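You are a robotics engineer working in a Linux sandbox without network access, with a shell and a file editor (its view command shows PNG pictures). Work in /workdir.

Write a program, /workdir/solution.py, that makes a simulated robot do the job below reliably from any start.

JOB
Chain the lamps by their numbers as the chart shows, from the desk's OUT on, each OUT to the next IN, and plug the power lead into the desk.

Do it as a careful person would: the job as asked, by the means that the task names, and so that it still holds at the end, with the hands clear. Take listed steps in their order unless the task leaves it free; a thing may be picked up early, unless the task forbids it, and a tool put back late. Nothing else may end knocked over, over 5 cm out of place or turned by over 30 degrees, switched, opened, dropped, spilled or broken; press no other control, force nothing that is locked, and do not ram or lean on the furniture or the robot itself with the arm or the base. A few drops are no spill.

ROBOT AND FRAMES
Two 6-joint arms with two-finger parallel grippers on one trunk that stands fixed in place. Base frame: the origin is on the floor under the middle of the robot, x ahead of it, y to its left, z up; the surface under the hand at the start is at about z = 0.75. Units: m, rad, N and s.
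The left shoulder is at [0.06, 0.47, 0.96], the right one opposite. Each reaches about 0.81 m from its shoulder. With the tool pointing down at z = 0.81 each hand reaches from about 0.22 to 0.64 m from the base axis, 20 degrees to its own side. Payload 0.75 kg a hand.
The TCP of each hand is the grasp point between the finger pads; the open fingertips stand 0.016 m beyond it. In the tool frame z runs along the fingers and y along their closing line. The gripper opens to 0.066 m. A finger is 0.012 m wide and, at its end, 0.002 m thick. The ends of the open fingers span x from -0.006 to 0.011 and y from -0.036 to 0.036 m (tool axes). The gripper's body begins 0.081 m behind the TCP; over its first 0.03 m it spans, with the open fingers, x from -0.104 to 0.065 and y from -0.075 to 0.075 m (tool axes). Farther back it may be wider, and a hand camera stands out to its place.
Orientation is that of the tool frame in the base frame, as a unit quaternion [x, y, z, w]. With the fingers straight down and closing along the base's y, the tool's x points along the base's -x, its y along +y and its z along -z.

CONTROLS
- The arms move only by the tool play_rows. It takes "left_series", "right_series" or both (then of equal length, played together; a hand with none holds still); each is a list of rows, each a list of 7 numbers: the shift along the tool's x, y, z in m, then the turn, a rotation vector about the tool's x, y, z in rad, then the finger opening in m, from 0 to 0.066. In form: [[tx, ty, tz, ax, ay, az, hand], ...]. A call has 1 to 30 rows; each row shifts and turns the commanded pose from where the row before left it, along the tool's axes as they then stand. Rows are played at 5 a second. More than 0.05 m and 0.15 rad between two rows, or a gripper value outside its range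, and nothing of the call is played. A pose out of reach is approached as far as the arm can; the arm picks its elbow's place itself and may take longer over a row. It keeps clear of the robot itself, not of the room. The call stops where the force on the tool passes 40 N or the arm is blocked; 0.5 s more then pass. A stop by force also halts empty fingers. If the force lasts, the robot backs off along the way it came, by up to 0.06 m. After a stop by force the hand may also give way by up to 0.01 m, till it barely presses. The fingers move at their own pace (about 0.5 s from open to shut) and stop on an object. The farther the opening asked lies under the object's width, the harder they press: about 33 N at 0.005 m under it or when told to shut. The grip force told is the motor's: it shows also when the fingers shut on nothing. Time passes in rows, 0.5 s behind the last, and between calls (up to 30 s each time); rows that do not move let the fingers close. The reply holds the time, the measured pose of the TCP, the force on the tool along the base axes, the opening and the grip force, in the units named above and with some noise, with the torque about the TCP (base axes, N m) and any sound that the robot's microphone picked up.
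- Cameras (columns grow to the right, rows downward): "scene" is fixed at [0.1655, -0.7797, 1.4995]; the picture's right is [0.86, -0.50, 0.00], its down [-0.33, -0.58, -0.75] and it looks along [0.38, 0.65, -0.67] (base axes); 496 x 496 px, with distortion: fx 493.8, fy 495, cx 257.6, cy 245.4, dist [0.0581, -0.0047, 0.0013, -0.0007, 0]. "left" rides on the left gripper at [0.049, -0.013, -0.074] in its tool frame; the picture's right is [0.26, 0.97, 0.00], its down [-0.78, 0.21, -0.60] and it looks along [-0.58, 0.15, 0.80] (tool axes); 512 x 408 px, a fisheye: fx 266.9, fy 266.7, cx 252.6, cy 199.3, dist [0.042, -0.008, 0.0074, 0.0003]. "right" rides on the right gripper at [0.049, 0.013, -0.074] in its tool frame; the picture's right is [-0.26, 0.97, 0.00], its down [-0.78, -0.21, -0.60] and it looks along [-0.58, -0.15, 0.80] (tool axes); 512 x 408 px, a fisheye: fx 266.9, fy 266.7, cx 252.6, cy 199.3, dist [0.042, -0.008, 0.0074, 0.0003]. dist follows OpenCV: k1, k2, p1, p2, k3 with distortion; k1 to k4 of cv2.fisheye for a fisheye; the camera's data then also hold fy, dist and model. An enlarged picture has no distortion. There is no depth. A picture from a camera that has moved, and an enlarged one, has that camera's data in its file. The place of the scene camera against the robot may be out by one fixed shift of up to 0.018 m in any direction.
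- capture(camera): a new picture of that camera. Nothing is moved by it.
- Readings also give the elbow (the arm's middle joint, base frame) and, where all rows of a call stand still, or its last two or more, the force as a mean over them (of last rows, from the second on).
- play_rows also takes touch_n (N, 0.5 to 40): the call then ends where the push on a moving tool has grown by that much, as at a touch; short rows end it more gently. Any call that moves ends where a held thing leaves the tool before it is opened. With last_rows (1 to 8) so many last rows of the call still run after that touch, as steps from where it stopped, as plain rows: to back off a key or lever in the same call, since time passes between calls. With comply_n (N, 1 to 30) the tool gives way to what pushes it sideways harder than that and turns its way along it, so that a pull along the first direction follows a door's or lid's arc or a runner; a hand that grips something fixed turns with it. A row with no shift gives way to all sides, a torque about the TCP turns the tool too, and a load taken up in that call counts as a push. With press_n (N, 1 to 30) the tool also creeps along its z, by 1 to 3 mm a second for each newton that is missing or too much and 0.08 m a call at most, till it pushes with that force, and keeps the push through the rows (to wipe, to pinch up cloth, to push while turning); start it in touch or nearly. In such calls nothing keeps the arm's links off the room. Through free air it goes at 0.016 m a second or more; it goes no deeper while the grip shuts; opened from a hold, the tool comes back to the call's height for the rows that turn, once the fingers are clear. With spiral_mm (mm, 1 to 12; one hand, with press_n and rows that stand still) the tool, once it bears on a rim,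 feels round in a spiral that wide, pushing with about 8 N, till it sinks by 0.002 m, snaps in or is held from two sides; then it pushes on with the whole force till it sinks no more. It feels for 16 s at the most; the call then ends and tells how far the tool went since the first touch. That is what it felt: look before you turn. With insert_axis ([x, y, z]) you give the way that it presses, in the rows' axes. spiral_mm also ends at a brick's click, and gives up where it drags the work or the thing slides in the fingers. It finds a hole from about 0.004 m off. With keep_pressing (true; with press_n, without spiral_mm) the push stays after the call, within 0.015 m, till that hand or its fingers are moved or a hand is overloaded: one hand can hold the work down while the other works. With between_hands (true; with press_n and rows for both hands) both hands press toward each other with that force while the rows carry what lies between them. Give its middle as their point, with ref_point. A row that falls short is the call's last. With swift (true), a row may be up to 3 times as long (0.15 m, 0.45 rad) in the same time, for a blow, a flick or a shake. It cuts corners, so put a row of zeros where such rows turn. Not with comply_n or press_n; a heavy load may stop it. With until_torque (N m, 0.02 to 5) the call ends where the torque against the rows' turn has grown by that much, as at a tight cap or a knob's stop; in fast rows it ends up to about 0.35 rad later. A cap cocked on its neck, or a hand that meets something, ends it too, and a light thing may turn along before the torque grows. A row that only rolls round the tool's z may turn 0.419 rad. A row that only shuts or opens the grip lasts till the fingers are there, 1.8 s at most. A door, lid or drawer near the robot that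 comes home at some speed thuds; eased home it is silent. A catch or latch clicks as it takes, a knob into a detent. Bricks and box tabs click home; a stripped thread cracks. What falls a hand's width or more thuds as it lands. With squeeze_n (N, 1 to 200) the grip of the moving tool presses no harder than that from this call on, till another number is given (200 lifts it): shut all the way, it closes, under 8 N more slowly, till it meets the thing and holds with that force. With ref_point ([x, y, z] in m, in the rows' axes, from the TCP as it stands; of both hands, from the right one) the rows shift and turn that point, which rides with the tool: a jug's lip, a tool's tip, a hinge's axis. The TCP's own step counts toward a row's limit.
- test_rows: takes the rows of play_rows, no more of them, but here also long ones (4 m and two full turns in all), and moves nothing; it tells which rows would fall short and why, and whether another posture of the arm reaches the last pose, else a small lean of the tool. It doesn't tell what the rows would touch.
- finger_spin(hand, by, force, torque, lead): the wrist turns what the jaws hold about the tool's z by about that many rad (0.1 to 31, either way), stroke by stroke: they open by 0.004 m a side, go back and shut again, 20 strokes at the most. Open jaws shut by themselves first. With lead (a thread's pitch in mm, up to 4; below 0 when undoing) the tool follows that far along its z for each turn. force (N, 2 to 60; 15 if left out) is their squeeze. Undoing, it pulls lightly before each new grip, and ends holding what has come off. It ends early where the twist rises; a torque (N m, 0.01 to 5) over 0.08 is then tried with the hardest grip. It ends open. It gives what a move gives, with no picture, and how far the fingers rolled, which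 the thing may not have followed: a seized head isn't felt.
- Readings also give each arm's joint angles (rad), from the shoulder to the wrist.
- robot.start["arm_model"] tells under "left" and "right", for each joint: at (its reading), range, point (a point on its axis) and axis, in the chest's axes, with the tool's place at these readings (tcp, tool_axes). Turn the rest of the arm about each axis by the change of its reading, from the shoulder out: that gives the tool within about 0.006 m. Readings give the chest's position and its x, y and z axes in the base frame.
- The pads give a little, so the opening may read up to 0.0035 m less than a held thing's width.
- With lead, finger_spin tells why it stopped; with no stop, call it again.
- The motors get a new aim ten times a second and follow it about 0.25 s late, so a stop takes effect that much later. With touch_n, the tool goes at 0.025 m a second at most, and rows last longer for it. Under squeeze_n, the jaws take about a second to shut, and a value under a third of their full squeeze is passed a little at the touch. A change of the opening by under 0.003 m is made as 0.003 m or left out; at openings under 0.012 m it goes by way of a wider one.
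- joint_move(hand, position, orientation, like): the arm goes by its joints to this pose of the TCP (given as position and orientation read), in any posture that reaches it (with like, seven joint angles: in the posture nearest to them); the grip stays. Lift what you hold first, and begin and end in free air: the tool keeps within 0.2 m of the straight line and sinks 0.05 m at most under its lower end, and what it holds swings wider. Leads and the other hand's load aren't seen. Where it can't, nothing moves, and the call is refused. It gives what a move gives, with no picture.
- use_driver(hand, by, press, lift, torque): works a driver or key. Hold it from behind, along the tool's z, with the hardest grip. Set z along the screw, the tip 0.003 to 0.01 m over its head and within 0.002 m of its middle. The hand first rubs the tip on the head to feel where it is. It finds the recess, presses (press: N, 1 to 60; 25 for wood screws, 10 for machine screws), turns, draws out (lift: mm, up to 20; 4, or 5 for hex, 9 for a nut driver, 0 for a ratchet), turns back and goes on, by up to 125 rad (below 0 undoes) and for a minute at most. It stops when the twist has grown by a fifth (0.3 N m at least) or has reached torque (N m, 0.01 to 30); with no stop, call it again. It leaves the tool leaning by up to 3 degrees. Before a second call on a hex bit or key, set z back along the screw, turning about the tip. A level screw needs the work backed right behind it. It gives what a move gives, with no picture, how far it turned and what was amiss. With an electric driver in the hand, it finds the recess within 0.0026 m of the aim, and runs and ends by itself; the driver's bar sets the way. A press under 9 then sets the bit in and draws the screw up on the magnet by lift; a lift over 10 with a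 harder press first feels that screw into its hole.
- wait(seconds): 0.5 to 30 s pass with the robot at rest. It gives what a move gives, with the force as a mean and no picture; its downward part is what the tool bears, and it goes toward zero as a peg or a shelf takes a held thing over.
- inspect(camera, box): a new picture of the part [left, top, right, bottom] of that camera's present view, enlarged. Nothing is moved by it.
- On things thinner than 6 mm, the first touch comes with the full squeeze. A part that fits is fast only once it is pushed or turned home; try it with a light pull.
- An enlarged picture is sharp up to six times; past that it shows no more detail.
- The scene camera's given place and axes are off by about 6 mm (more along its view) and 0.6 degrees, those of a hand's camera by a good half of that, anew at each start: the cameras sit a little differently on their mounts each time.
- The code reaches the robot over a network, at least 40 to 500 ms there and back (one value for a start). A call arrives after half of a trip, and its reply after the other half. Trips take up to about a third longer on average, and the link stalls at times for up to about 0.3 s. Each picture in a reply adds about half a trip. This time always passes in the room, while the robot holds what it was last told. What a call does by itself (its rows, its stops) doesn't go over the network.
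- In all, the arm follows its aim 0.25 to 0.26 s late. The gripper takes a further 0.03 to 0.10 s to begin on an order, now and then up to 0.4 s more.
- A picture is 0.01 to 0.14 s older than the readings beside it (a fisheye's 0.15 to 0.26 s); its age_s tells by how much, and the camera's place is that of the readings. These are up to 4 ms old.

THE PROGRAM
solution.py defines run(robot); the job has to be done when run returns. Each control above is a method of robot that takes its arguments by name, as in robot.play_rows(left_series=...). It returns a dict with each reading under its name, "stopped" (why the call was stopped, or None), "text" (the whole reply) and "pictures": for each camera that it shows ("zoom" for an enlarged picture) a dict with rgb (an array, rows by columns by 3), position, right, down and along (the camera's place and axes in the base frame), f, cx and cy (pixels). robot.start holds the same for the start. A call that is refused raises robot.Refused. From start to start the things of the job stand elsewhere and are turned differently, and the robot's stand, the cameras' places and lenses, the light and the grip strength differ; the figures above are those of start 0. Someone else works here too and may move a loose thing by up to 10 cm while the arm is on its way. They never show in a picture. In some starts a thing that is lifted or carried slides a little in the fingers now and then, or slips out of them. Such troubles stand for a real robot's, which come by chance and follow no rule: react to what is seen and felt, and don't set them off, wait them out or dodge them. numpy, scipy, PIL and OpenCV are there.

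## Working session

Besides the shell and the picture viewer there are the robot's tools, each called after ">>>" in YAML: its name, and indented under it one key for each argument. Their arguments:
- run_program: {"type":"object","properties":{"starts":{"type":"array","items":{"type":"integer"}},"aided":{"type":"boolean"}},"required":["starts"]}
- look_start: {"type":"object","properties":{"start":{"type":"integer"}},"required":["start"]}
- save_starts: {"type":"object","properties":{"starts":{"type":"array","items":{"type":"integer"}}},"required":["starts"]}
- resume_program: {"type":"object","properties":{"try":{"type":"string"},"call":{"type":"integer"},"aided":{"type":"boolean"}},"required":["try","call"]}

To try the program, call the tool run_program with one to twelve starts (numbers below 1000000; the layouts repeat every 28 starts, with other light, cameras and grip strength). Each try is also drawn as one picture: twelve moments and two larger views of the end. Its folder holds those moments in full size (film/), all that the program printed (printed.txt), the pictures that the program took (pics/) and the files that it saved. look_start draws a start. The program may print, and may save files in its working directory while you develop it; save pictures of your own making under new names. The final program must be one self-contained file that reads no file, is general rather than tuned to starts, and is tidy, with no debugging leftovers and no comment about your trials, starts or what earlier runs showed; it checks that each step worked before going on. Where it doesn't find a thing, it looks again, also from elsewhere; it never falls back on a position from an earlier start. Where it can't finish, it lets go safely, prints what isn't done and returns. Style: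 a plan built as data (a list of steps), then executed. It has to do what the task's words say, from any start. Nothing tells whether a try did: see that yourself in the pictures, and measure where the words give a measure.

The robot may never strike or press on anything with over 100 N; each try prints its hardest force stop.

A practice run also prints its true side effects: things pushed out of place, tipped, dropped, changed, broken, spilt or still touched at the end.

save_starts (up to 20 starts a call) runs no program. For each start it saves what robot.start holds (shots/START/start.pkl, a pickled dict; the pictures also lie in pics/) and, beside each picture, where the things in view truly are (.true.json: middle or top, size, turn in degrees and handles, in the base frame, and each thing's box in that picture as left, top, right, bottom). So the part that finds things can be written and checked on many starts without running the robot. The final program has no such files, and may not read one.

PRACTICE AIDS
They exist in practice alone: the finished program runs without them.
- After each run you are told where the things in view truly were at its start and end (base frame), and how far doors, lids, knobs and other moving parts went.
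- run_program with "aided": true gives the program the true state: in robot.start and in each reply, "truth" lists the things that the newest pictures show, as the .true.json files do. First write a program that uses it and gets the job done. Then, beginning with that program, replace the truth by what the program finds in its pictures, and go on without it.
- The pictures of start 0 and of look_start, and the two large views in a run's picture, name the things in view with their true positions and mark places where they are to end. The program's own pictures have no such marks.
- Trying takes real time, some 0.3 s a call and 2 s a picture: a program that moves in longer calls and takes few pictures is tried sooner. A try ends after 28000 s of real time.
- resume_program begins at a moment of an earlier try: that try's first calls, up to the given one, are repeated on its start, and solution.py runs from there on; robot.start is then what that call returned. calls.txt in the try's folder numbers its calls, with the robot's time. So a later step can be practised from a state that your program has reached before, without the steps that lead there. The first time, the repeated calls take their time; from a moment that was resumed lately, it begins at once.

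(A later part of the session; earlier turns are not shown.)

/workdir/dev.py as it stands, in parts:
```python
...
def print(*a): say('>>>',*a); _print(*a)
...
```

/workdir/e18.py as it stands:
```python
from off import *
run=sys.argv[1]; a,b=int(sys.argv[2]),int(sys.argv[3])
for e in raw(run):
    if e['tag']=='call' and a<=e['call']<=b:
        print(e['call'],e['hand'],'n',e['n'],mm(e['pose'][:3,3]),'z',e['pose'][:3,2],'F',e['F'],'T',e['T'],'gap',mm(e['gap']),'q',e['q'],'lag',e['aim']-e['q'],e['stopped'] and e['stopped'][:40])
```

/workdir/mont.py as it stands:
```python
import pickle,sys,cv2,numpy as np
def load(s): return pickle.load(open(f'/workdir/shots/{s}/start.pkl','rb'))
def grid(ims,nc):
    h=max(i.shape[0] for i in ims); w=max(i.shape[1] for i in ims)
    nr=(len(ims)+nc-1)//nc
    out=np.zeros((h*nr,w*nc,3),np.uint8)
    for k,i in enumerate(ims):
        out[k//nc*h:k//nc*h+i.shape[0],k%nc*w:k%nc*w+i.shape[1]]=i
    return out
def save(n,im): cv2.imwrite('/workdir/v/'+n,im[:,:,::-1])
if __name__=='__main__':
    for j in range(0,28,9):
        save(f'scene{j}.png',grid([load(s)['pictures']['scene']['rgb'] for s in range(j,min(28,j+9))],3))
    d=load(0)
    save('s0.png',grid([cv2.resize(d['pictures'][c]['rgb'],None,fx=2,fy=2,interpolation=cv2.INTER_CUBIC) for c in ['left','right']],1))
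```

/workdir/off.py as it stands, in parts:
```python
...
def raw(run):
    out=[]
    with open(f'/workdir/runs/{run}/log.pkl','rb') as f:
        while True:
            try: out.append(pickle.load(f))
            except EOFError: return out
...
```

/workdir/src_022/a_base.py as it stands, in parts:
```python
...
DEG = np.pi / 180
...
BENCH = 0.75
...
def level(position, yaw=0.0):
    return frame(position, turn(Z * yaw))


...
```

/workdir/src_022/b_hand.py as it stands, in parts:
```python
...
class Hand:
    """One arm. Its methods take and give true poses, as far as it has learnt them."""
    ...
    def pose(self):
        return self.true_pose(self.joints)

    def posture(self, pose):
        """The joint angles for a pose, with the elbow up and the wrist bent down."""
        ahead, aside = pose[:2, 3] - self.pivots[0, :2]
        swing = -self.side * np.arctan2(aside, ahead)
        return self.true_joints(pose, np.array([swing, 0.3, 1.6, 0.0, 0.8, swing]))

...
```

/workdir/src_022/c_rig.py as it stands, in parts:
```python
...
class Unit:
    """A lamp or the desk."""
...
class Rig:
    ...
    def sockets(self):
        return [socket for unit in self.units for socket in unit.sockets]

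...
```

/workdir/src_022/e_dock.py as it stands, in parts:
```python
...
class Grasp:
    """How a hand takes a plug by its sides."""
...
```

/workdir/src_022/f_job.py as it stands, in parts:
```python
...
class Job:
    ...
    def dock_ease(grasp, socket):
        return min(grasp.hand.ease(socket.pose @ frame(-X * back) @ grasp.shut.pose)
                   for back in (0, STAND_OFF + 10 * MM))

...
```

View /workdir/v/a.png

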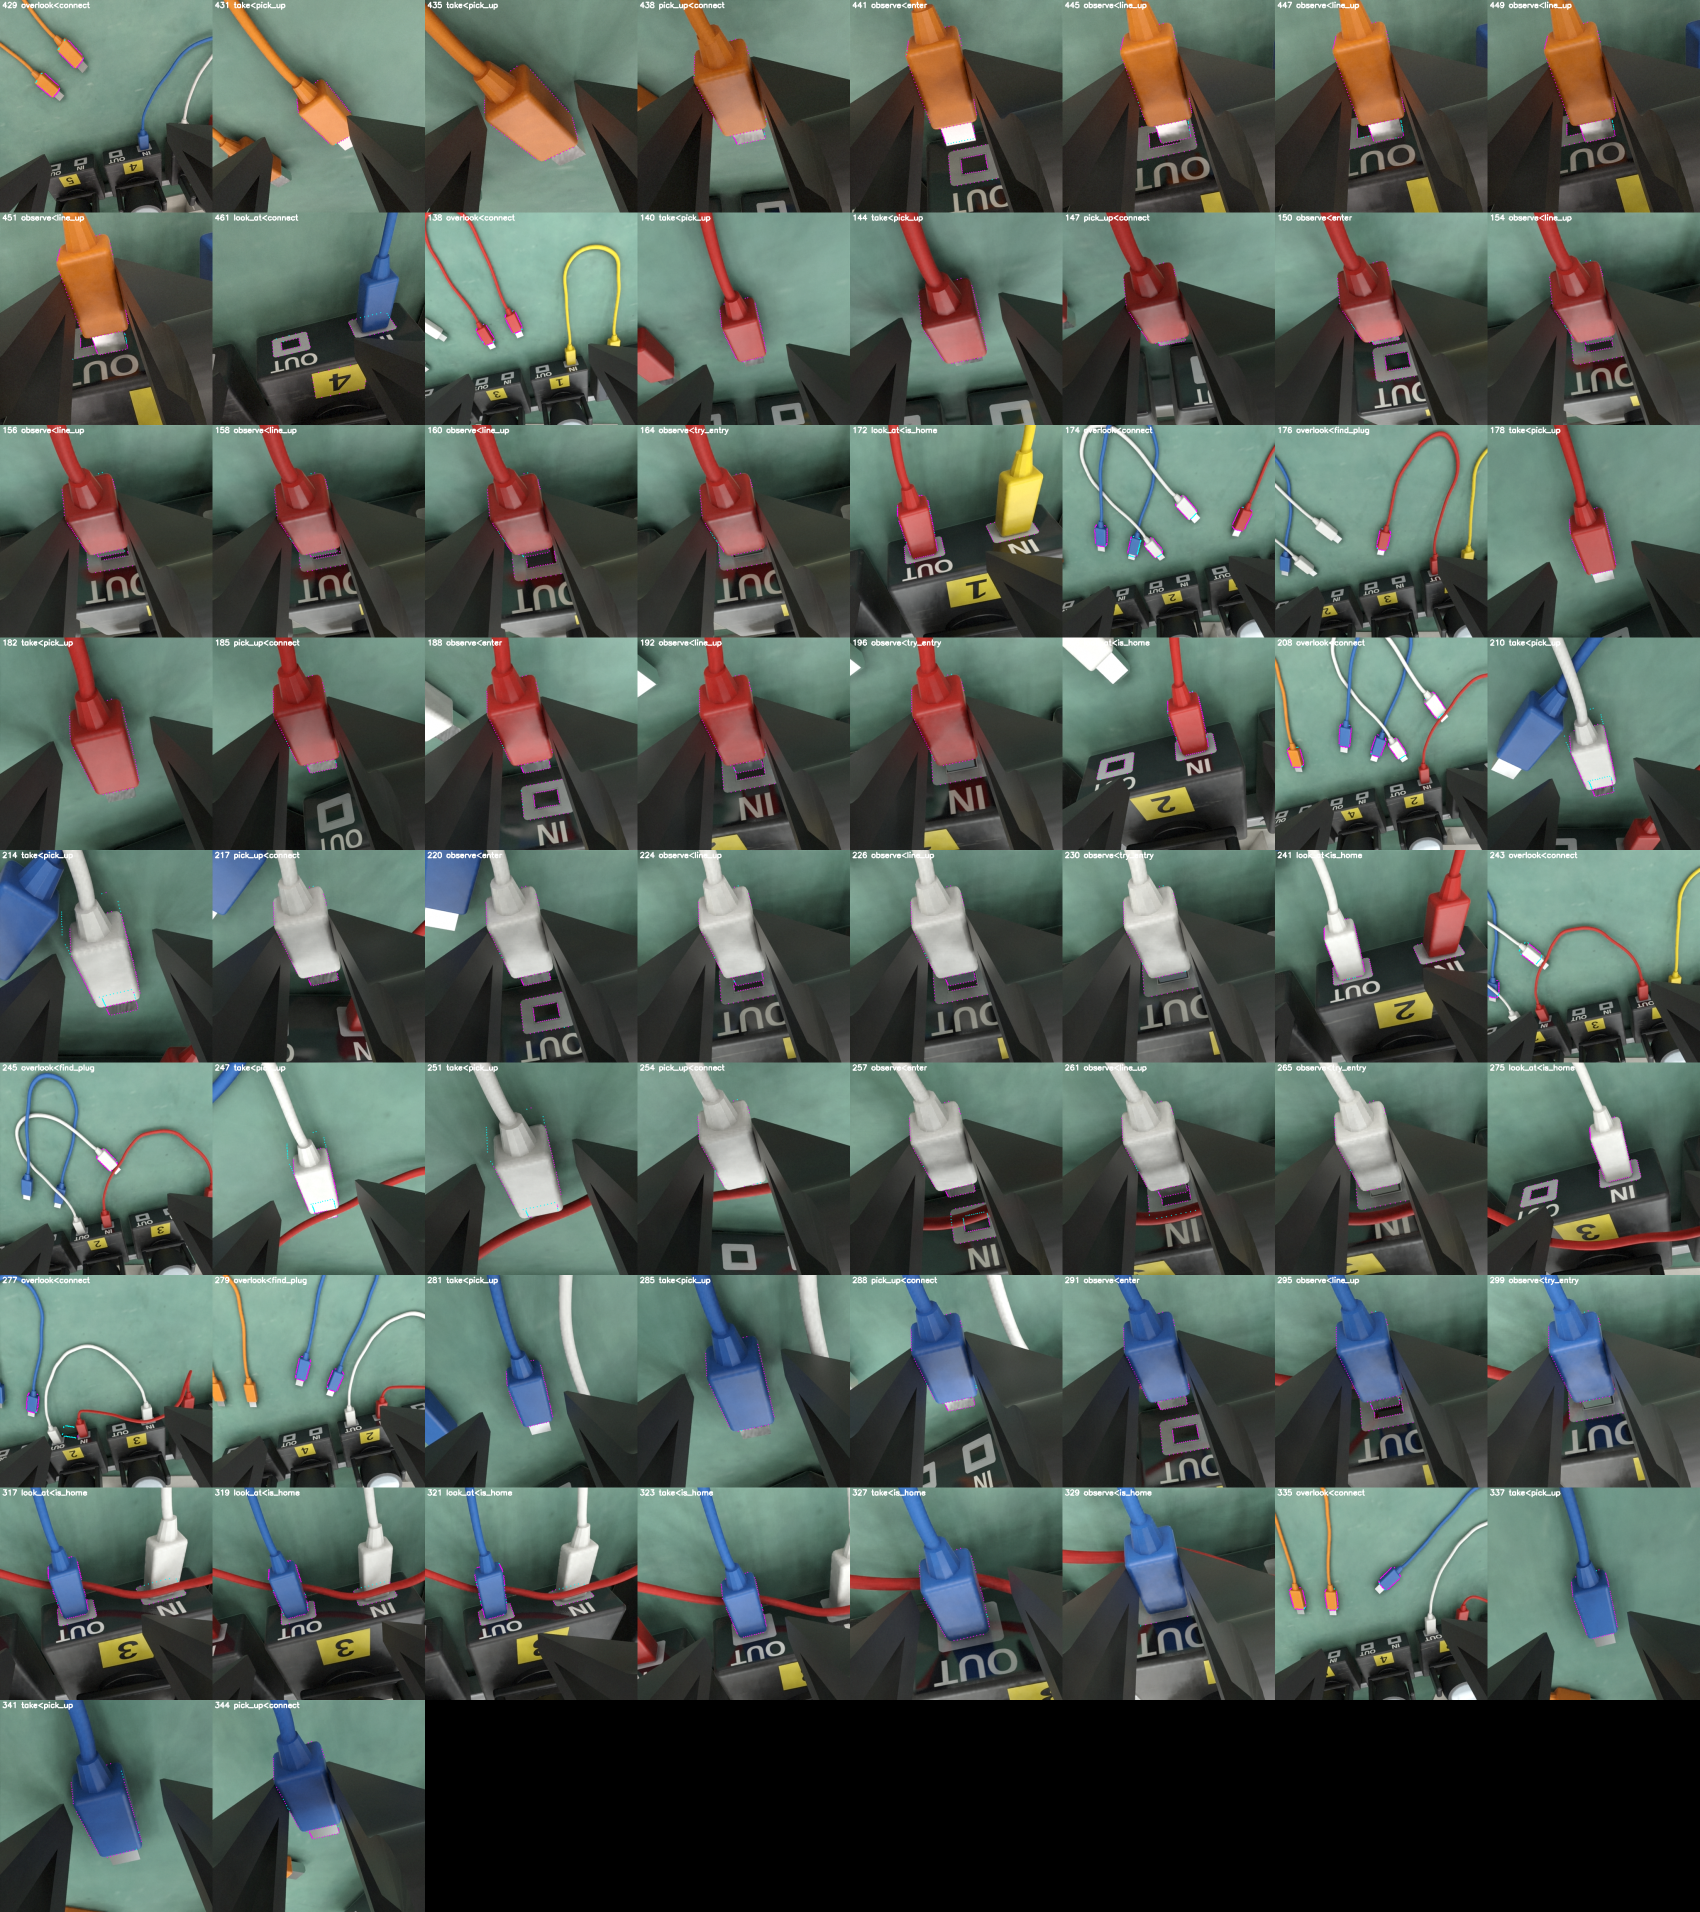

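```bash
cd /workdir && cat off.py && cat > e26.py <<'E'
import glob,pickle,sys
from off import *
import numpy as np
rows=[]
for d in sorted(glob.glob('runs/02[0-2]_start*')):
    L=[]
    with open(d+'/log.pkl','rb') as f:
        while True:
            try: L.append(pickle.load(f))
            except EOFError: break
    for e in L:
        if e['tag']=='see':
            z=np.linalg.inv(e['seat'])[:3,2]
            tilt=np.degrees(np.arctan2(z[0],-z[2]))
            if tilt<12 or tilt>39: print(d,e['call'],e['hand'],e['colour'],'tilt %.1f'%tilt,np.round(e['vis']*1e3,1),e['ok'],np.round(e['mouth'][:2,3],3))
E
python3 e26.py
```

```text
import glob,pickle,sys,os
exec(''.join(open(f).read() for f in sorted(glob.glob('/workdir/src/*.py'))))
from mont import grid,save
np.set_printoptions(suppress=True,linewidth=200,precision=2)
def mm(v): return np.round(np.asarray(v)*1000,1)
def six(v): return '%6.1f %6.1f %6.1f | %5.1f %5.1f %5.1f'%(*(v[:3]*1000),*(v[3:]/DEG))
def p6(T): return six(between(np.eye(4),T))
def unview(d):
    v=View.__new__(View); v.__dict__.update(d); v.rgb=v.rgb.astype(np.float32); v.grey=v.rgb.mean(2); return v
def logs(run,tag=None):
    out=[]
    with open(f'/workdir/runs/{run}/log.pkl','rb') as f:
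        while True:
            try: e=pickle.load(f)
            except EOFError: break
            if tag is None or e['tag'] in tag.split(','):
                if 'view' in e: e['view']=unview(e['view'])
                out.append(e)
    return out
def show(v,pts=(),k=1,gamma=1,col=(255,0,255)):
    im=(255*(v.rgb/255)**gamma).astype(np.uint8)
    if k!=1: im=cv2.resize(im,None,fx=k,fy=k,interpolation=cv2.INTER_CUBIC)
    if v.blocked is not None:
        for c in cv2.findContours(v.blocked,cv2.RETR_LIST,cv2.CHAIN_APPROX_NONE)[0]: cv2.polylines(im,[(c*k).astype(np.int32)],True,(0,200,255))
    for P in pts:
        for u in v.project(np.atleast_2d(P)):
            if abs(u).max()<3000: cv2.circle(im,tuple(((u+.5)*k-.5).round().astype(int)),1,col,-1)
    return im

def reblock(v,gap,margin=.7*MM):
    v.blocked=np.zeros(v.grey.shape,np.uint8)
    for side in(1,-1): v.blocked|=v.outline(place(v.tool,finger_body(gap,side,70*MM,margin)))

def raw(run):
    out=[]
    with open(f'/workdir/runs/{run}/log.pkl','rb') as f:
        while True:
            try: out.append(pickle.load(f))
            except EOFError: return out
def getview(run,e,L=None):
    fs=sorted([f for f in glob.glob(f'/workdir/runs/{run}/pics/*.png') if not os.path.basename(f).startswith('000')],key=lambda f:int(os.path.basename(f).split('_')[0]))[e['k']:]
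    v=View.__new__(View); v.__dict__.update({k:e[k] for k in('size','focal','centre','fisheye','pose','joints','tool')})
    v.rgb=cv2.imread(fs[0])[:,:,::-1].astype(np.float32); v.grey=v.rgb.mean(2); reblock(v,e['gap']); v.n=e['call']; v.gap=e['gap']; v.hand=e['hand']; v.who=e['who']
    return v
def views(run,sel=None):
    L=raw(run)
    for k,e in enumerate([e for e in L if e['tag']=='view']): e['k']=k
    for e in L:
        if e['tag']=='view' and (sel is None or (e['call'] in sel if not isinstance(sel,str) else sel in e['who'])):
            v=getview(run,e); v.fits=[f for f in L if f['tag']=='fit' and f['n']==e['call']]; v.follows=[f for f in L if f['tag']=='follow' and f['n']==e['call']]
            v.sees=[f for f in L if f['tag']=='see' and f['call']==e['call']]
            yield v
def draw(v,gamma=.75,fits=True):
    im=(255*(v.rgb/255)**gamma).astype(np.uint8).copy()
    F=v.fits if fits else []
    F=[f for i,f in enumerate(F) if i==len(F)-1 or np.linalg.norm(F[i+1]['pose'][:3,3]-f['pose'][:3,3])>.007]
    for f in F:
        n=min(len(f['px']),len(f['agree']))
        for u,a,s in zip(f['px'][:n],f['agree'],f['vis']):
            if s and abs(u).max()<3000: cv2.circle(im,tuple(u.round().astype(int)),1,(255,0,255) if a else (0,255,255),-1)
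    cv2.putText(im,f'{v.n} {v.who}',(5,18),0,.6,(255,255,255),2)
    return im
runs/020_start10 99 left yellow tilt 11.5 [-6.7  0.7 -0.6] True [0.56 0.25]
runs/020_start10 103 left yellow tilt 11.4 [-2.3 -3.3 -1.4] True [0.56 0.25]
runs/020_start10 108 left yellow tilt 11.3 [-27.   -1.9   0.7] True [0.56 0.25]
runs/020_start10 112 left yellow tilt 11.4 [-7.  -0.2 -1.1] True [0.56 0.25]
runs/020_start10 114 left yellow tilt 11.4 [-5.1 -0.1  0.4] True [0.56 0.25]
runs/020_start11 312 right white tilt 3.7 [-2.9  8.   3.3] True [ 0.5 -0.1]
runs/020_start5 264 right white tilt 6.6 [-31.    1.6  -1.6] True [ 0.46 -0.1 ]
runs/020_start5 268 right white tilt 6.6 [-5.7  0.6  0.3] True [ 0.46 -0.1 ]
runs/020_start5 272 right white tilt 7.1 [ 2.3  0.3 -0. ] True [ 0.46 -0.1 ]
runs/020_start7 297 left white tilt 41.3 [-32.2  -0.5  -2.9] True [0.55 0.05]
runs/020_start7 301 left white tilt 41.5 [-5.8 -0.9  0.9] False [0.55 0.05]
runs/020_start7 305 left white tilt 40.9 [ 3.  -0.2 -0. ] False [0.55 0.05]
runs/021_start13 261 right white tilt 40.8 [-33.5  -3.3  -1.5] True [ 0.55 -0.05]
runs/021_start13 265 right white tilt 40.8 [-4.1  2.   0.6] True [ 0.55 -0.05]
runs/021_start13 267 right white tilt 40.7 [-7.9  1.2 -0.4] True [ 0.56 -0.05]
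runs/021_start13 269 right white tilt 40.7 [-4.3 -0.2 -0.1] False [ 0.56 -0.05]
runs/021_start13 273 right white tilt 39.0 [-0.2  1.1  0.9] True [ 0.56 -0.05]
runs/021_start17 460 right orange tilt 11.7 [ 2.1  0.1 -0.1] True [ 0.56 -0.36]
runs/021_start21 66 left yellow tilt 2.4 [-34.2  -2.5   4.8] True [0.51 0.1 ]
runs/021_start21 70 left yellow tilt 2.2 [-6.6 -1.4 -0. ] True [0.51 0.1 ]
runs/021_start21 72 left yellow tilt 2.2 [-4.8 -0.7  0.2] True [0.51 0.1 ]
runs/021_start21 76 left yellow tilt 1.0 [ 1.1 -0.2  0.9] True [0.51 0.1 ]
runs/021_start21 465 left black tilt -6.2 [-7.7  0.1  6.7] True [0.51 0.17]
runs/021_start21 467 left black tilt -4.9 [-5.8 -1.1  3. ] True [0.51 0.17]
runs/021_start21 469 left black tilt -3.3 [-2.9 -2.   0.9] True [0.51 0.17]
runs/021_start21 471 left black tilt -2.5 [-5.2 -1.7 -3.4] True [0.51 0.17]
runs/021_start21 475 left black tilt -2.9 [ 0.2 -2.3 -1.2] True [0.51 0.17]
runs/021_start21 480 left black tilt -17.4 [-31.1   1.    4.7] True [0.51 0.17]
runs/021_start21 484 left black tilt -17.9 [-6.5 -1.2  0.7] True [0.51 0.17]
runs/021_start21 486 left black tilt -17.9 [-4.2 -0.1 -1. ] True [0.51 0.17]
runs/021_start21 488 left black tilt -17.9 [-1.8 -1.7  2.8] True [0.51 0.17]
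runs/021_start21 490 left black tilt -17.9 [-3.2 -0.8 -1. ] True [0.51 0.17]
runs/021_start21 494 left black tilt -17.6 [-0.3  0.4 -0.4] True [0.51 0.17]
runs/021_start21 499 left black tilt -14.9 [-32.    1.3  -1. ] True [0.51 0.17]
runs/021_start21 503 left black tilt -16.7 [-4.6 -0.  -0.4] True [0.51 0.17]
runs/021_start21 505 left black tilt -17.6 [-3.9  1.1  1.1] True [0.51 0.17]
runs/021_start21 507 left black tilt -17.7 [-3.6 -0.5  0. ] True [0.51 0.17]
runs/021_start21 511 left black tilt -17.6 [ 0.5 -1.1 -0.2] True [0.51 0.17]
runs/022_start0 422 right orange tilt 11.6 [ 1.7 -0.1  0.7] True [ 0.5  -0.43]
runs/022_start1 443 right orange tilt 12.0 [-6.5  0.8 -0.2] True [ 0.55 -0.36]
runs/022_start1 447 right orange tilt 11.8 [-2.1  2.1 -2.2] True [ 0.55 -0.36]
runs/022_start1 452 right orange tilt 11.3 [-29.5  -0.2  -0.6] True [ 0.55 -0.36]
runs/022_start1 456 right orange tilt 11.5 [-6.7  1.   1.3] True [ 0.55 -0.36]
runs/022_start1 460 right orange tilt 11.4 [-1.9  2.  -1.8] True [ 0.55 -0.36]
runs/022_start1 465 right orange tilt 10.4 [-28.9   0.    1.6] True [ 0.55 -0.36]
runs/022_start1 469 right orange tilt 10.4 [-5.6 -0.6 -2.1] True [ 0.55 -0.36]
runs/022_start1 471 right orange tilt 10.5 [-3.7 -0.6 -0.6] True [ 0.55 -0.36]
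runs/022_start1 475 right orange tilt 10.4 [ 0.   0.5 -1.4] True [ 0.55 -0.36]
runs/022_start16 222 right red tilt 40.3 [-31.3  -2.    1.8] True [ 0.49 -0.07]
runs/022_start16 226 right red tilt 39.7 [-9.3  1.2  1.2] True [ 0.49 -0.07]
runs/022_start16 228 right red tilt 40.2 [-4.9  0.7  1.1] True [ 0.49 -0.07]
runs/022_start16 230 right red tilt 40.0 [-4.3  0.9  1.1] True [ 0.49 -0.07]
runs/022_start16 232 right red tilt 40.0 [-7.1  0.8 -0.3] True [ 0.5  -0.07]
runs/022_start16 236 right red tilt 39.6 [-6.2  2.5 -0. ] True [ 0.5  -0.07]
runs/022_start16 443 right orange tilt 11.9 [-6.9 -0.3  1.7] True [ 0.5  -0.32]
runs/022_start16 445 right orange tilt 11.7 [-4.1  0.3 -0.7] True [ 0.5  -0.32]
runs/022_start16 449 right orange tilt 11.8 [0.9 0.2 0.7] True [ 0.5  -0.32]
runs/022_start2 228 left red tilt 40.5 [-30.4  -0.8  -3.4] False [0.56 0.06]
runs/022_start2 526 right blue tilt -2.1 [-32.4  -4.9   8. ] True [ 0.55 -0.27]
runs/022_start2 530 right blue tilt -6.3 [-5.8  8.2  5. ] True [ 0.56 -0.27]
runs/022_start2 532 right blue tilt -7.8 [-2.9 10.2 10.3] False [ 0.56 -0.27]
runs/022_start2 534 right blue tilt -7.8 [-1.7 10.  11.9] False [ 0.56 -0.27]
runs/022_start2 536 right blue tilt -7.8 [-1.3 10.2 11.8] False [ 0.56 -0.27]
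runs/022_start2 540 right blue tilt -6.5 [-1.8 10.7 13. ] False [ 0.56 -0.27]
runs/022_start2 545 right blue tilt -6.9 [-15.4   1.5   9.6] True [ 0.55 -0.27]
runs/022_start24 441 right orange tilt 3.6 [-34.6   0.3   3.8] True [ 0.51 -0.27]
runs/022_start24 445 right orange tilt -0.5 [-5.3  5.6  4.6] True [ 0.51 -0.27]
runs/022_start24 447 right orange tilt -0.7 [-3.8  7.5  9.6] True [ 0.51 -0.27]
runs/022_start24 449 right orange tilt -0.8 [-2.2  7.9  9.6] True [ 0.51 -0.27]
runs/022_start24 451 right orange tilt -0.8 [-1.9  7.3  9.2] True [ 0.51 -0.27]
runs/022_start6 187 left red tilt 1.9 [-33.6   1.1   2.7] True [0.5  0.12]
runs/022_start6 191 left red tilt -5.4 [-5.8 -5.3  3.5] True [0.5  0.12]
runs/022_start6 193 left red tilt -7.9 [ -5.8 -11.6  15. ] False [0.5  0.12]
runs/022_start6 195 left red tilt -8.5 [  0.1 -11.3  17.4] False [0.5  0.12]
runs/022_start6 197 left red tilt -8.8 [  0.1 -11.4  17.8] False [0.5  0.12]
runs/022_start6 201 left red tilt -8.0 [  0.2 -11.3  18.8] False [0.5  0.12]
runs/022_start6 206 left red tilt -8.4 [-17.8  -4.5  15.5] True [0.5  0.12]
runs/022_start6 210 left red tilt -8.5 [-0.8 -7.5 14.6] False [0.5  0.12]
runs/022_start6 212 left red tilt -8.9 [-0.2 -7.3 14. ] False [0.5  0.12]
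runs/022_start6 214 left red tilt -9.6 [ 0.1 -7.4 14.1] False [0.5  0.12]
runs/022_start6 216 left red tilt -9.7 [ 1.3 -6.6 13.7] False [0.5  0.12]
```

```bash
cd /workdir && cat > e27.py <<'E'
from off import *
class R: pass
r=R(); r.start=pickle.load(open('shots/2/start.pkl','rb'))
H=[Hand(r,'left'),Hand(r,'right')]
print(H[0].limits)
for x in (0.45,0.5,0.555):
  print('x',x)
  for y in (0.12,0.08,0.05,0.025,0.0,-0.025,-0.05):
    u=Unit(level((x,y-0.028,BENCH))); s=u.sockets[0]; h=H[0]
    out=[]
    for t in (10,14,18,22,26,30,35,40,45,50):
        g=Grasp(h,t*DEG); e=Job.dock_ease(g,s)
        out.append('%5.2f'%e)
    j=h.posture(s.pose@Grasp(h,35*DEG).pose)
    print('%6.3f'%y,' '.join(out),j)
E
python3 e27.py; python3 e18.py 022_start2 393 414
```

```text
[[-3.05 -1.82  0.03 -3.05 -1.83 -3.05]
 [ 3.05  1.22  3.11  3.05  2.2   3.05]]
x 0.45
 0.120  1.00  1.00  1.00  1.00  1.00  1.00  1.00  0.78  0.39  0.04 [ 0.95  0.63  1.75 -0.96  0.6   1.72]
 0.080  1.00  1.00  1.00  1.00  1.00  1.00  1.00  1.00  0.70  0.36 [ 1.    0.71  1.59 -0.87  0.68  1.64]
 0.050  1.00  1.00  1.00  1.00  1.00  1.00  1.00  1.00  0.90  0.58 [ 1.03  0.77  1.45 -0.81  0.75  1.59]
 0.025  0.82  0.93  1.00  1.00  1.00  1.00  1.00  1.00  1.00  0.75 [ 1.06  0.83  1.32 -0.76  0.81  1.54]
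 0.000  0.54  0.67  0.78  0.88  0.96  1.00  1.00  1.00  1.00  0.90 [ 1.08  0.9   1.18 -0.72  0.88  1.5 ]
-0.025  0.05  0.31  0.47  0.59  0.70  0.78  0.88  0.95  0.95  0.91 [ 1.1   0.99  1.01 -0.68  0.95  1.45]
-0.050 -1.00 -1.00 -0.50  0.08  0.29  0.42  0.52  0.57  0.59  0.56 [ 1.12  1.09  0.8  -0.64  1.05  1.39]
x 0.5
 0.120  1.00  1.00  1.00  1.00  1.00  1.00  1.00  0.88  0.42  0.04 [ 0.86  0.7   1.6  -0.88  0.6   1.54]
 0.080  0.92  1.00  1.00  1.00  1.00  1.00  1.00  1.00  0.74  0.37 [ 0.91  0.78  1.43 -0.79  0.69  1.48]
 0.050  0.65  0.78  0.90  1.00  1.00  1.00  1.00  1.00  0.96  0.59 [ 0.95  0.85  1.29 -0.74  0.76  1.43]
 0.025  0.32  0.51  0.66  0.78  0.88  0.97  1.00  1.00  1.00  0.77 [ 0.97  0.92  1.15 -0.7   0.83  1.39]
 0.000 -1.00 -0.01  0.31  0.48  0.61  0.72  0.84  0.93  0.94  0.92 [ 1.    1.    0.99 -0.66  0.91  1.35]
-0.025 -1.00 -1.00 -1.00 -0.24  0.14  0.33  0.48  0.56  0.60  0.59 [ 1.02  1.1   0.78 -0.62  1.01  1.29]
-0.050 -1.00 -1.00 -1.00 -1.00 -1.00 -1.00 -0.22  0.02  0.12  0.16 [ 1.04  1.28  0.43 -0.57  1.17  1.2 ]
x 0.555
 0.120  0.75  0.89  1.00  1.00  1.00  1.00  1.00  1.00  0.58  0.11 [ 0.78  0.8   1.39 -0.75  0.63  1.33]
 0.080  0.32  0.53  0.70  0.83  0.95  1.00  1.00  1.00  0.90  0.46 [ 0.83  0.89  1.21 -0.69  0.72  1.28]
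 0.050 -1.00  0.01  0.34  0.53  0.68  0.80  0.92  1.00  1.00  0.70 [ 0.87  0.97  1.05 -0.65  0.81  1.24]
 0.025 -1.00 -1.00 -1.00  0.06  0.34  0.52  0.67  0.76  0.80  0.81 [ 0.89  1.05  0.88 -0.61  0.9   1.21]
 0.000 -1.00 -1.00 -1.00 -1.00 -1.00 -0.09  0.21  0.37  0.45  0.48 [ 0.92  1.17  0.64 -0.57  1.01  1.15]
-0.025 -1.00 -1.00 -1.00 -1.00 -1.00 -1.00 -1.00 -0.32 -0.08  0.02 [ 0.95  1.25  0.48 -0.54  1.09  1.12]
-0.050 -1.00 -1.00 -1.00 -1.00 -1.00 -1.00 -1.00 -1.00 -1.00 -1.00 [ 0.97  1.25  0.47 -0.53  1.1   1.12]
394 right n 3 [507.5  -9.  793.8] z [ 0.55 -0.06 -0.83] F [ -9.9 -14.3   1.6] T [ 0.15 -0.16  0.15] gap 15.7 q [ 0.95  1.08  0.76 -0.52  1.03  1.21] lag [-0.   -0.01  0.02  0.   -0.02  0.  ] None
395 right n 1 [510.9  -6.3 794.3] z [ 0.55 -0.05 -0.83] F [-10.3 -13.7   2.2] T [0.04 0.01 0.03] gap 15.7 q [ 0.94  1.1   0.73 -0.51  1.04  1.19] lag [-0.   -0.    0.01 -0.   -0.02  0.  ] None
396 right n 1 [515.4  -6.9 795.7] z [ 0.55 -0.05 -0.83] F [ -8.8 -13.7   1.9] T [ 0.06 -0.1   0.06] gap 15.7 q [ 0.94  1.11  0.7  -0.51  1.04  1.17] lag [-0.   -0.    0.01  0.   -0.02  0.  ] None
398 right n 2 [514.8 -11.3 788.6] z [ 0.54 -0.05 -0.84] F [12.9 17.  -4.7] T [-0.23  0.03 -0.06] gap 15.7 q [ 0.93  1.11  0.72 -0.5   1.03  1.17] lag [-0.   -0.04  0.03 -0.   -0.02  0.01] None
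400 right n 1 [515.6 -11.6 790. ] z [ 0.55 -0.06 -0.84] F [ 9.5 12.8 -4.8] T [0.03 0.04 0.02] gap 15.7 q [ 0.93  1.11  0.72 -0.51  1.03  1.18] lag [ 0.   -0.04  0.02 -0.   -0.02 -0.  ] None
402 right n 2 [518.4  -6.  802.8] z [ 0.55 -0.04 -0.83] F [ 0.6  1.5 -2.5] T [-0.25  0.05 -0.07] gap 15.7 q [ 0.93  1.1   0.69 -0.5   1.05  1.16] lag [-0.   -0.02  0.01  0.   -0.01  0.  ] None
404 right n 5 [518.8 -10.  793.9] z [ 0.55 -0.04 -0.83] F [-1.  -1.1  2.6] T [-0.14  0.05  0.01] gap 15.7 q [ 0.93  1.1   0.71 -0.51  1.03  1.17] lag [-0.    0.    0.01 -0.   -0.01 -0.  ] None
405 right n 3 [520.3  -9.9 792.9] z [ 0.55 -0.05 -0.84] F [-12.8 -15.3   2.1] T [ 0.14 -0.1   0.16] gap 15.7 q [ 0.92  1.12  0.69 -0.5   1.04  1.15] lag [-0.02 -0.    0.   -0.01 -0.01  0.  ] None
406 right n 3 [521.6  -9.8 792.7] z [ 0.55 -0.05 -0.84] F [-2.3  6.2 -0.4] T [-0.16  0.24 -0.07] gap 15.7 q [ 0.92  1.13  0.67 -0.5   1.05  1.15] lag [-0.04 -0.01  0.02 -0.02 -0.02  0.  ] None
408 right n 3 [524.9 -11.3 794.4] z [ 0.53 -0.05 -0.85] F [-17.3 -12.3  -0.4] T [ 0.17 -0.08  0.2 ] gap 15.7 q [ 0.91  1.14  0.63 -0.46  1.07  1.1 ] lag [-0.06 -0.   -0.   -0.02 -0.01  0.  ] None
409 right n 3 [525.3 -11.5 794.3] z [ 0.52 -0.05 -0.85] F [-19.7 -11.5   2.1] T [-0.05  0.1   0.01] gap 15.7 q [ 0.91  1.14  0.63 -0.45  1.08  1.09] lag [-0.08 -0.   -0.01 -0.02 -0.01  0.  ] None
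410 right n 2 [525.7 -11.5 794.2] z [ 0.52 -0.05 -0.85] F [-17.3  -4.2   3. ] T [-0.17  0.25 -0.01] gap 15.7 q [ 0.91  1.15  0.62 -0.45  1.08  1.09] lag [-0.09 -0.01 -0.   -0.03 -0.02  0.  ] None
411 right n 1 [526.1 -11.5 794.7] z [ 0.52 -0.05 -0.85] F [-27.9 -15.8   1.9] T [0.11 0.12 0.09] gap 15.7 q [ 0.91  1.15  0.6  -0.45  1.09  1.08] lag [-0.1  -0.01  0.01 -0.04 -0.03  0.01] None
412 right n 1 [526.6 -11.5 794.7] z [ 0.52 -0.05 -0.85] F [-28.4 -16.9   1.1] T [0.12 0.08 0.14] gap 15.7 q [ 0.91  1.16  0.6  -0.45  1.09  1.08] lag [-0.1  -0.02  0.01 -0.04 -0.03  0.  ] None
413 right n 1 [527.5 -10.6 795.3] z [ 0.52 -0.05 -0.85] F [-12.    7.6   3.3] T [-0.2   0.61 -0.22] gap 15.7 q [ 0.91  1.16  0.58 -0.45  1.1   1.08] lag [-0.1  -0.02  0.02 -0.04 -0.04  0.  ] None
414 right n 2 [527.   -9.5 795.9] z [ 0.52 -0.05 -0.85] F [5.5 6.3 0. ] T [ 0.18 -0.1   0.02] gap 15.7 q [ 0.91  1.16  0.57 -0.45  1.1   1.08] lag [-0.1  -0.02 -0.   -0.04 -0.04 -0.01] stopped in row 2 (right hand): the force
```

```bash
cd /workdir && grep -v "over \|press\|  see \| plan " runs/022_start2/trace.txt | cut -c1-190 | head -60; cat cal.py
```

```text
   4     6 fingers True    2.1   -1.1   -5.4 |   0.1   0.0  -0.3
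   8    10 lamps 3 3 [496.6  31.5 898.2]
  10    11 lamps 2 3 [512.6 136.9 888. ]
  12    13 lamps 0 3 [489.8 250.5 894.1]
  14    14 lamps 0 3 [486.5 358.9 892. ]
  17    18 fingers True    0.5   -0.6    4.7 |   0.0   0.1   0.1
  19    20 lamps 2 3 [515.6 -43.7 886.4]
  21    22 lamps 3 4 [ 510.8 -132.5  889.5]
  23    23 lamps 2 4 [ 502.2 -252.6  893.5]
  25    24 lamps 3 5 [ 493.  -360.9  891.9]
  27    26 lamps 1 5 [ 504.4 -468.9  887.3]
  29    27 lamps 0 5 [ 499.5 -577.8  886.5]
  29    27 False  563.4   86.1  750.0 |   0.0   0.0  -0.8 [1.   0.6  0.56 0.36 0.45] [24.63 88.72]
  29    27 False  560.1 -171.1  750.0 |   0.0   0.0  -0.8 [0.95 1.51 1.17 0.63 0.77] [ 38.87 150.67]
  29    27 False  537.8  -45.0  750.0 |   0.0   0.0  -1.0 [0.66 0.88 1.1  0.6  0.83] [ 30.22 109.02]
  29    27 True  558.1  235.2  750.0 |   0.0   0.0   2.5 [0. 0. 0. 0. 0.] [0. 0.]
  29    27 False  558.7 -299.1  750.0 |   0.0   0.0  -0.7 [0.33 0.28 0.36 0.63 0.28] [25.89 94.01]
  29    27 False  556.9 -426.3  750.0 |   0.0   0.0  -0.7 [0.34 0.39 0.59 0.39 0.77] [20.2 73.4]
  42    40 gaps [(562, 233, 1.2, False), (566, 88, -1.8, True), (538, -43, -2.1, False), (558, -169, -1.7, True), (555, -297, -1.5, True), (551, -425, -1.7, True)]
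  71    74   slide 2    4.8   -3.0    0.7 |   0.1   1.0   0.2 [549.7 230.6 790.4] F [-13.3   4.4   1.5]
  72    75   slide 5    2.8   -3.7    1.8 |   0.2   1.0   0.1 [549.7 229.8 790.4] F [-6.5 -2.3  0.5]
  73    76   slide 8    2.9   -4.0    1.8 |   0.2   1.0   0.3 [549.7 229.6 790.3] F [-12.4   0.8   0.1]
  74    77   slide 11   -0.7    1.2    2.8 |  -0.2   0.6  -0.1 [553.5 234.6 791. ] F [-8.2  0.2  0.5]
  75    78   slide 13   -3.0    3.7    0.6 |   0.2   0.4   0.5 [558.4 236.9 794. ] F [-16.4   3.    1.2]
  76    79   slide 15   -1.3    3.3   -0.2 |  -0.0   0.5   0.6 [561.3 236.4 794. ] F [-23.7   4.7   2.3]
  77    80   slide 17    2.2    2.7    0.3 |  -0.1   1.0   1.0 [561.4 235.9 791.9] F [-26.4   5.1   3.4]
  81    83 SLID  566.9  224.9  750.0 |   0.0   0.0  -2.9 True
  94    95 pick left tilt 18 skew 0 along -17  yel(495,172,-25,1.00) gap 16.7 seat    0.8    0.6   -4.1 |   0.5  -0.1   0.1
 115   113    !! None snap []
 120   118    out 0.3   -1.8   -0.1    2.1 |  -1.8   2.7   0.0
 120   118 HOME the desk's OUT clicked unit  571.0  230.8  750.0 |   0.0   0.0  -3.1
 133   129 pick left tilt 18 skew 0 along -17  yel(475,111,-39,1.00) gap 15.9 seat    3.5    0.3   -0.9 |  -1.2  -5.2  -0.0
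 161   155    out 6.4   -7.2   -0.6    1.6 |  -1.2   0.7   0.9
 163   156    out 6.4   -7.1   -0.8    2.0 |  -1.3  -0.6   0.9
 165   157    out 6.4   -7.4   -0.7    1.8 |  -2.0   1.7   0.5
 175   167    !! None snap []
 178   170 HOME lamp 1's IN clicked unit  566.6   97.4  750.0 |   0.0   0.0  -1.7
 183   176   slide 2    5.7   -6.0   -2.0 |   1.1   1.0   1.3 [550.1  91.9 791.5] F [-14.9   6.3   3.4]
 184   177   slide 5    2.6   -6.2    0.8 |   0.9   1.0   0.9 [550.2  91.7 791.1] F [-4.1 -6.6  0.9]
 185   178   slide 8    2.6   -5.9    0.8 |   0.8   0.9   0.9 [550.3  91.9 791. ] F [-13.2   0.4   2.9]
 186   179   slide 11    2.7   -6.2    0.8 |   0.8   0.9   0.9 [550.4  91.6 791. ] F [-13.1  -3.2   1.2]
 187   180   slide 13    2.8   -6.2    0.8 |   0.8   0.9   1.3 [550.4  91.6 790.9] F [-20.    3.    0.5]
 188   181   slide 15    2.7   -6.3    0.9 |   0.9   0.9   1.0 [550.4  91.5 790.9] F [-19.2  -2.6   1.9]
 189   182   slide 17    2.6   -6.5    0.8 |   0.8   0.7   0.9 [550.5  91.3 791. ] F [-18.5  -3.9   1.8]
 193   186 SLID  555.4   84.5  750.0 |   0.0   0.0  -1.8 True
 196   192 IN THE WAY lamp 1's OUT whi(471,-81,28,0.81) of lamp 2's OUT by 48
 196   192    spot  503.4 -172.4  757.6 |   0.0   0.0 -12.2 ease 1.00
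 205   200 pick right tilt 18 skew 0 along -17  whi(454,-83,28,0.89) gap 15.9 seat   -1.6   -0.6   -3.0 |  -1.5  -0.1  -0.7
 211   208 put down  503.4 -172.4  757.6 |   0.0   0.0 -12.2
 225   223 pick left tilt 35 skew 0 along -17  red(495,41,-25,0.78) gap 15.9 seat    7.5    1.2   -1.8 |   0.5   5.0   1.1
 235   236 put down  522.7   27.5  758.4 |   0.0   0.0 -24.2
 237   237 >>> lamp 1's OUT: the socket isn't seen past the plug
 253   252 pick left tilt 35 skew 0 along -17  red(495,37,-27,0.96) gap 15.9 seat    3.3    0.7    0.9 |  -0.1  -1.9  -0.0
 289   284    !! None snap []
 294   290    out 0.2   -1.4    0.1    1.3 |  -0.5   2.5   0.3
 294   290 HOME lamp 1's OUT clicked unit  557.9   87.7  750.0 |   0.0   0.0  -1.9
 308   305 pick right tilt 30 skew 22 along -17  red(484,-1,0,0.64) gap 15.9 seat   -1.7   -0.6   -2.9 |  -1.1   6.1   0.2
 325   321    !! None snap []
 330   326    out 0.1   -1.0    0.1    1.0 |   0.8   3.0  -1.1
 330   326 HOME lamp 2's IN clicked unit  554.1 -164.3  750.0 |   0.0   0.0  -1.8
from off import *
import types
def replay(run,verbose=False):
    s=int(run.split('start')[1])
    start=pickle.load(open(f'shots/{s%28}/start.pkl','rb'))
    robot=types.SimpleNamespace(start=start)
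    hands={n:Hand(robot,n) for n in('left','right')}
    rig=Rig(list(hands.values()))
    V=list(views(run)); n=0
    for v in V:
        if v.who.startswith('scan_row') or v.who.startswith('calibrate') or (os.environ.get('OV') and v.who.startswith('overlook<find_leads')):
            h=hands[v.hand]; h.mount=inverse(v.tool)@v.pose
            old=v.pose,v.tool
            h.locate(v)
            if v.who.startswith('scan_row'):
                k=rig.sight_lamps(h,v)
                if rig.lamps and not rig.desk: rig.sight_desk(h,v)
                if hasattr(rig,'sight_desk_again'): pass
            else:
                m=len(rig.sightings); rig.sight_again(h,v)
                if len(rig.sightings)>m: n+=len(rig.sightings[-1][2])
    # evaluate
    D=[];Zs=[];U=[]
    for i,v in enumerate(V):
        if v.who.startswith('take<pick') and not V[i-1].who.startswith('take') and v.follows:
            f=v.follows[0]; h=hands[v.hand]
            if not f['ok']:
                p=Plug(f['colour'],f['pose']); 
                if not p.follow(v,30): continue
                f=dict(f,pose=p.pose)
            new=h.true_pose(v.joints)@h.mount@inverse(v.pose)@f['pose']
            mid=place(new,BODY.mean(0)); oldmid=place(f['pose'],BODY.mean(0))
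            best=None
            for w in V[max(0,i-3):i]:
                if not w.who.startswith('overlook'): continue
                for g in w.fits:
                    m=place(g['pose'],BODY.mean(0)); d=np.linalg.norm(m-oldmid)
                    if g['agree'].sum()>.7*g['vis'].sum() and d<.03 and (best is None or d<best[0]): best=(d,w,m)
            if best:
                d,w,m=best; px=w.project(m); w2=copy(w); hands[w.hand].locate(w2)
                m2=w2.on_level([px],BENCH+BODY[1,2])[0]
                D.append(np.linalg.norm((m2-mid)[:2])); Zs.append(mid[2]-BENCH-BODY[1,2])
    for v in V:
        if v.who.startswith('look_at<is_home') and v.fits:
            g=v.fits[-2] if len(v.fits)>1 else v.fits[-1]
            if abs(g['pose'][2,3]-BENCH)<.01 and g['agree'].sum()>.7*g['vis'].sum():
                h=hands[v.hand]; new=h.true_pose(v.joints)@h.mount@inverse(v.pose)@g['pose']
                U.append(between(level((*new[:2,3],BENCH)),new)[2:])
    U=np.array(U) if U else np.zeros((1,4))
    D=np.array(D or [0])*1e3; Zs=np.array(Zs or [0])*1e3
    print(run,'units',len(rig.units),'cal fits %2d'%n,'| over-vs-near mean %.1f max %.1f'%(D.mean(),D.max()),'| z mean %.1f rms %.1f max %.1f'%(Zs.mean(),np.sqrt((Zs**2).mean()),abs(Zs).max()),'| unit z,r,p,y rms',np.sqrt((U**2).mean(0))*[1e3,1/DEG,1/DEG,1/DEG],flush=True)
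    if verbose:
        for u in sorted(rig.units,key=lambda u:-u.pose[1,3]): print(p6(u.pose))
    return rig
if __name__=='__main__':
    for r in sys.argv[1:]: replay(os.path.basename(r))
```

```bash
cd /workdir && cat > e28.py <<'E'
from off import *
# first sighting offsets at docking
for d in sorted(glob.glob('runs/02[12]_start*')):
    L=raw(d[5:]); out=[]; last=-99
    for e in L:
        if e['tag']=='see':
            if e['call']-last>12 and e['kin'][0]<-0.02: out.append('%s%3.0f,%3.0f%s'%(e['hand'][0],*((e['vis']-e['kin'])[:2]*1e3),'' if e['ok'] else '!'))
            last=e['call']
    print(d[5:].ljust(12),' '.join(out))
E
python3 e28.py
```

```text
021_start12  l -1, -1 l -1, -1 l -2, -1 r  2, -2 r -3, -0 r  3,  1 r  5, -2 r  3, -1 r -1, -2 r -3,  0 r -2,  1 l -2,  0
021_start13  l -2,  1 l -1, -0 l -3, -1 r -1, -3 r -1, -0 r -2, -3 r -4,  0 r -2, -2 r -1, -2 r -2, -2 l -5,  2
021_start14  l -1, -1 l -3, -1 l -0, -0 r -0, -0 r -1,  0 l -2, -3 r -1,  0 r -0, -0 r -0, -0 r -1, -0 l -2, -0
021_start15  
021_start16  l -4, -3
021_start17  l -0, -0 l -1, -0 l -0,  0 r -1, -0 r -0,  0 r -2,  0 r -0,  0 r -1, -1 r -1,  0 r -1, -0 l -1,  0
021_start18  l -2,  0 l -2,  0 l -1,  1 r -2,  1 r -3,  1 r -2,  1 r -3, -0 r -2, -1 r -4,  2 r -4, -0 l -3,  0
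021_start19  l -3, -0 l  0, -1 l -1, -0 r -1,  0 r -1,  1 r -1,  1 r -2,  1 r -1,  0 r -1,  1 r -2,  0 l -3,  1
021_start20  l -2, -1 l -2, -0 l -0,  0 r -1, -0 r -0, -0 r -2, -0 r -0,  1 r -2, -0 r -1,  1 r -1, -0 l  0, -1
021_start21  l -2, -1 l -0, -1 r -1, -0 r -2, -1 r -1, -0 r -2, -0 r -1, -0 r -1, -0 r -1, -0 r -1, -0 l  1, -1 l -1, -1
021_start22  l -3, -3 r  2, -2 r -3, -1 r -1, -1 r -1,  0 r -1, -0 r -1, -0 r -1, -1 r -2,  0 r -2, -0 l -1, -2
021_start23  l -1, -0 l -1, -1 l -0, -0 r -0, -0 r -1,  1 r -1, -0 r -0,  0 r -1, -0 r -0,  0 r -1, -0 l -0, -0
022_start0   l -1, -1 l -2, -2 l -1, -0 r -1, -0 r -0,  0 r -2, -0 r  0,  0 r -0, -0 r -0,  0 r -0,  0 l -0, -2
022_start1   l -0, -0 l -1, -0 l -1, -1 r -1, -0 r -1,  0 r  3, -1 r -1,  0 r -1, -0 r -1,  0 r -2,  0 l -1, -0
022_start15  l -1, -0 l -1, -1 l -0,  0 r -2, -0 r -2,  0 r  0,  0 r -4,  1 r -2, -1 r -3,  1 r -3, -1 l -2,  0
022_start16  l -6, -5 l -1,  4 l -1, -1 r -0, -1 r -3,  2 l  2,  1 r -2, -3 r -0, -0 r -0,  0 r -1, -2 l -6,  4
022_start2   l -7, -1 l  3,  5 l  0,  0! l -7, 10 r  6,-10 r -3,  1 r  0,  1 r  3, -8 r -2, -5 r  4, -1 r -0, -2 r  1, -5 l -5, 11
022_start24  l -1,  4 l  0,  1 l -1,  2 r  4,  5 r  2, -2 l -2, -4 r  5, 10 r -1, -2 r -2, -1 r  4, -0 r -2, -3 l -4,  9
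022_start25  l -0, -1 l -0, -1 r -2, -0 r -2, -0 r -0,  0 r -2, -1 r  0,  0 r -1, -0 r -0,  0 r -2,  0 l -2,  0
022_start26  l  0, -0 l  2, -1 r -4,  1 r -1, -0 r -0, -0 r -1, -0 r  0, -0 r -1, -0 r  0, -0 r  0, -1 l -4,  1
022_start27  l -2, -1 l -2, -1 l -0, -0 r -1,  1 r -0,  1 r -1,  0 r -0,  1 r -1,  0 r -1,  1 r -2,  0 l -2, -0
022_start3   l -3, -3 r -0,  0 r  2, -2 r -2, -1 r -1, -0 r -1, -1 r -1, -1 r -3, -0 r -2, -0 r -3, -1 l -1, -6
022_start4   l -2, -1 l -1, -1 l -1, -1 r  1, -0 r -0,  0 r -2, -0 r  0, -0 r -0, -1 r  0, -0 r  0,  0 l -1, -1
022_start6   l -1,  6 l -1,  4 l -3,  2 l -0,  1
```

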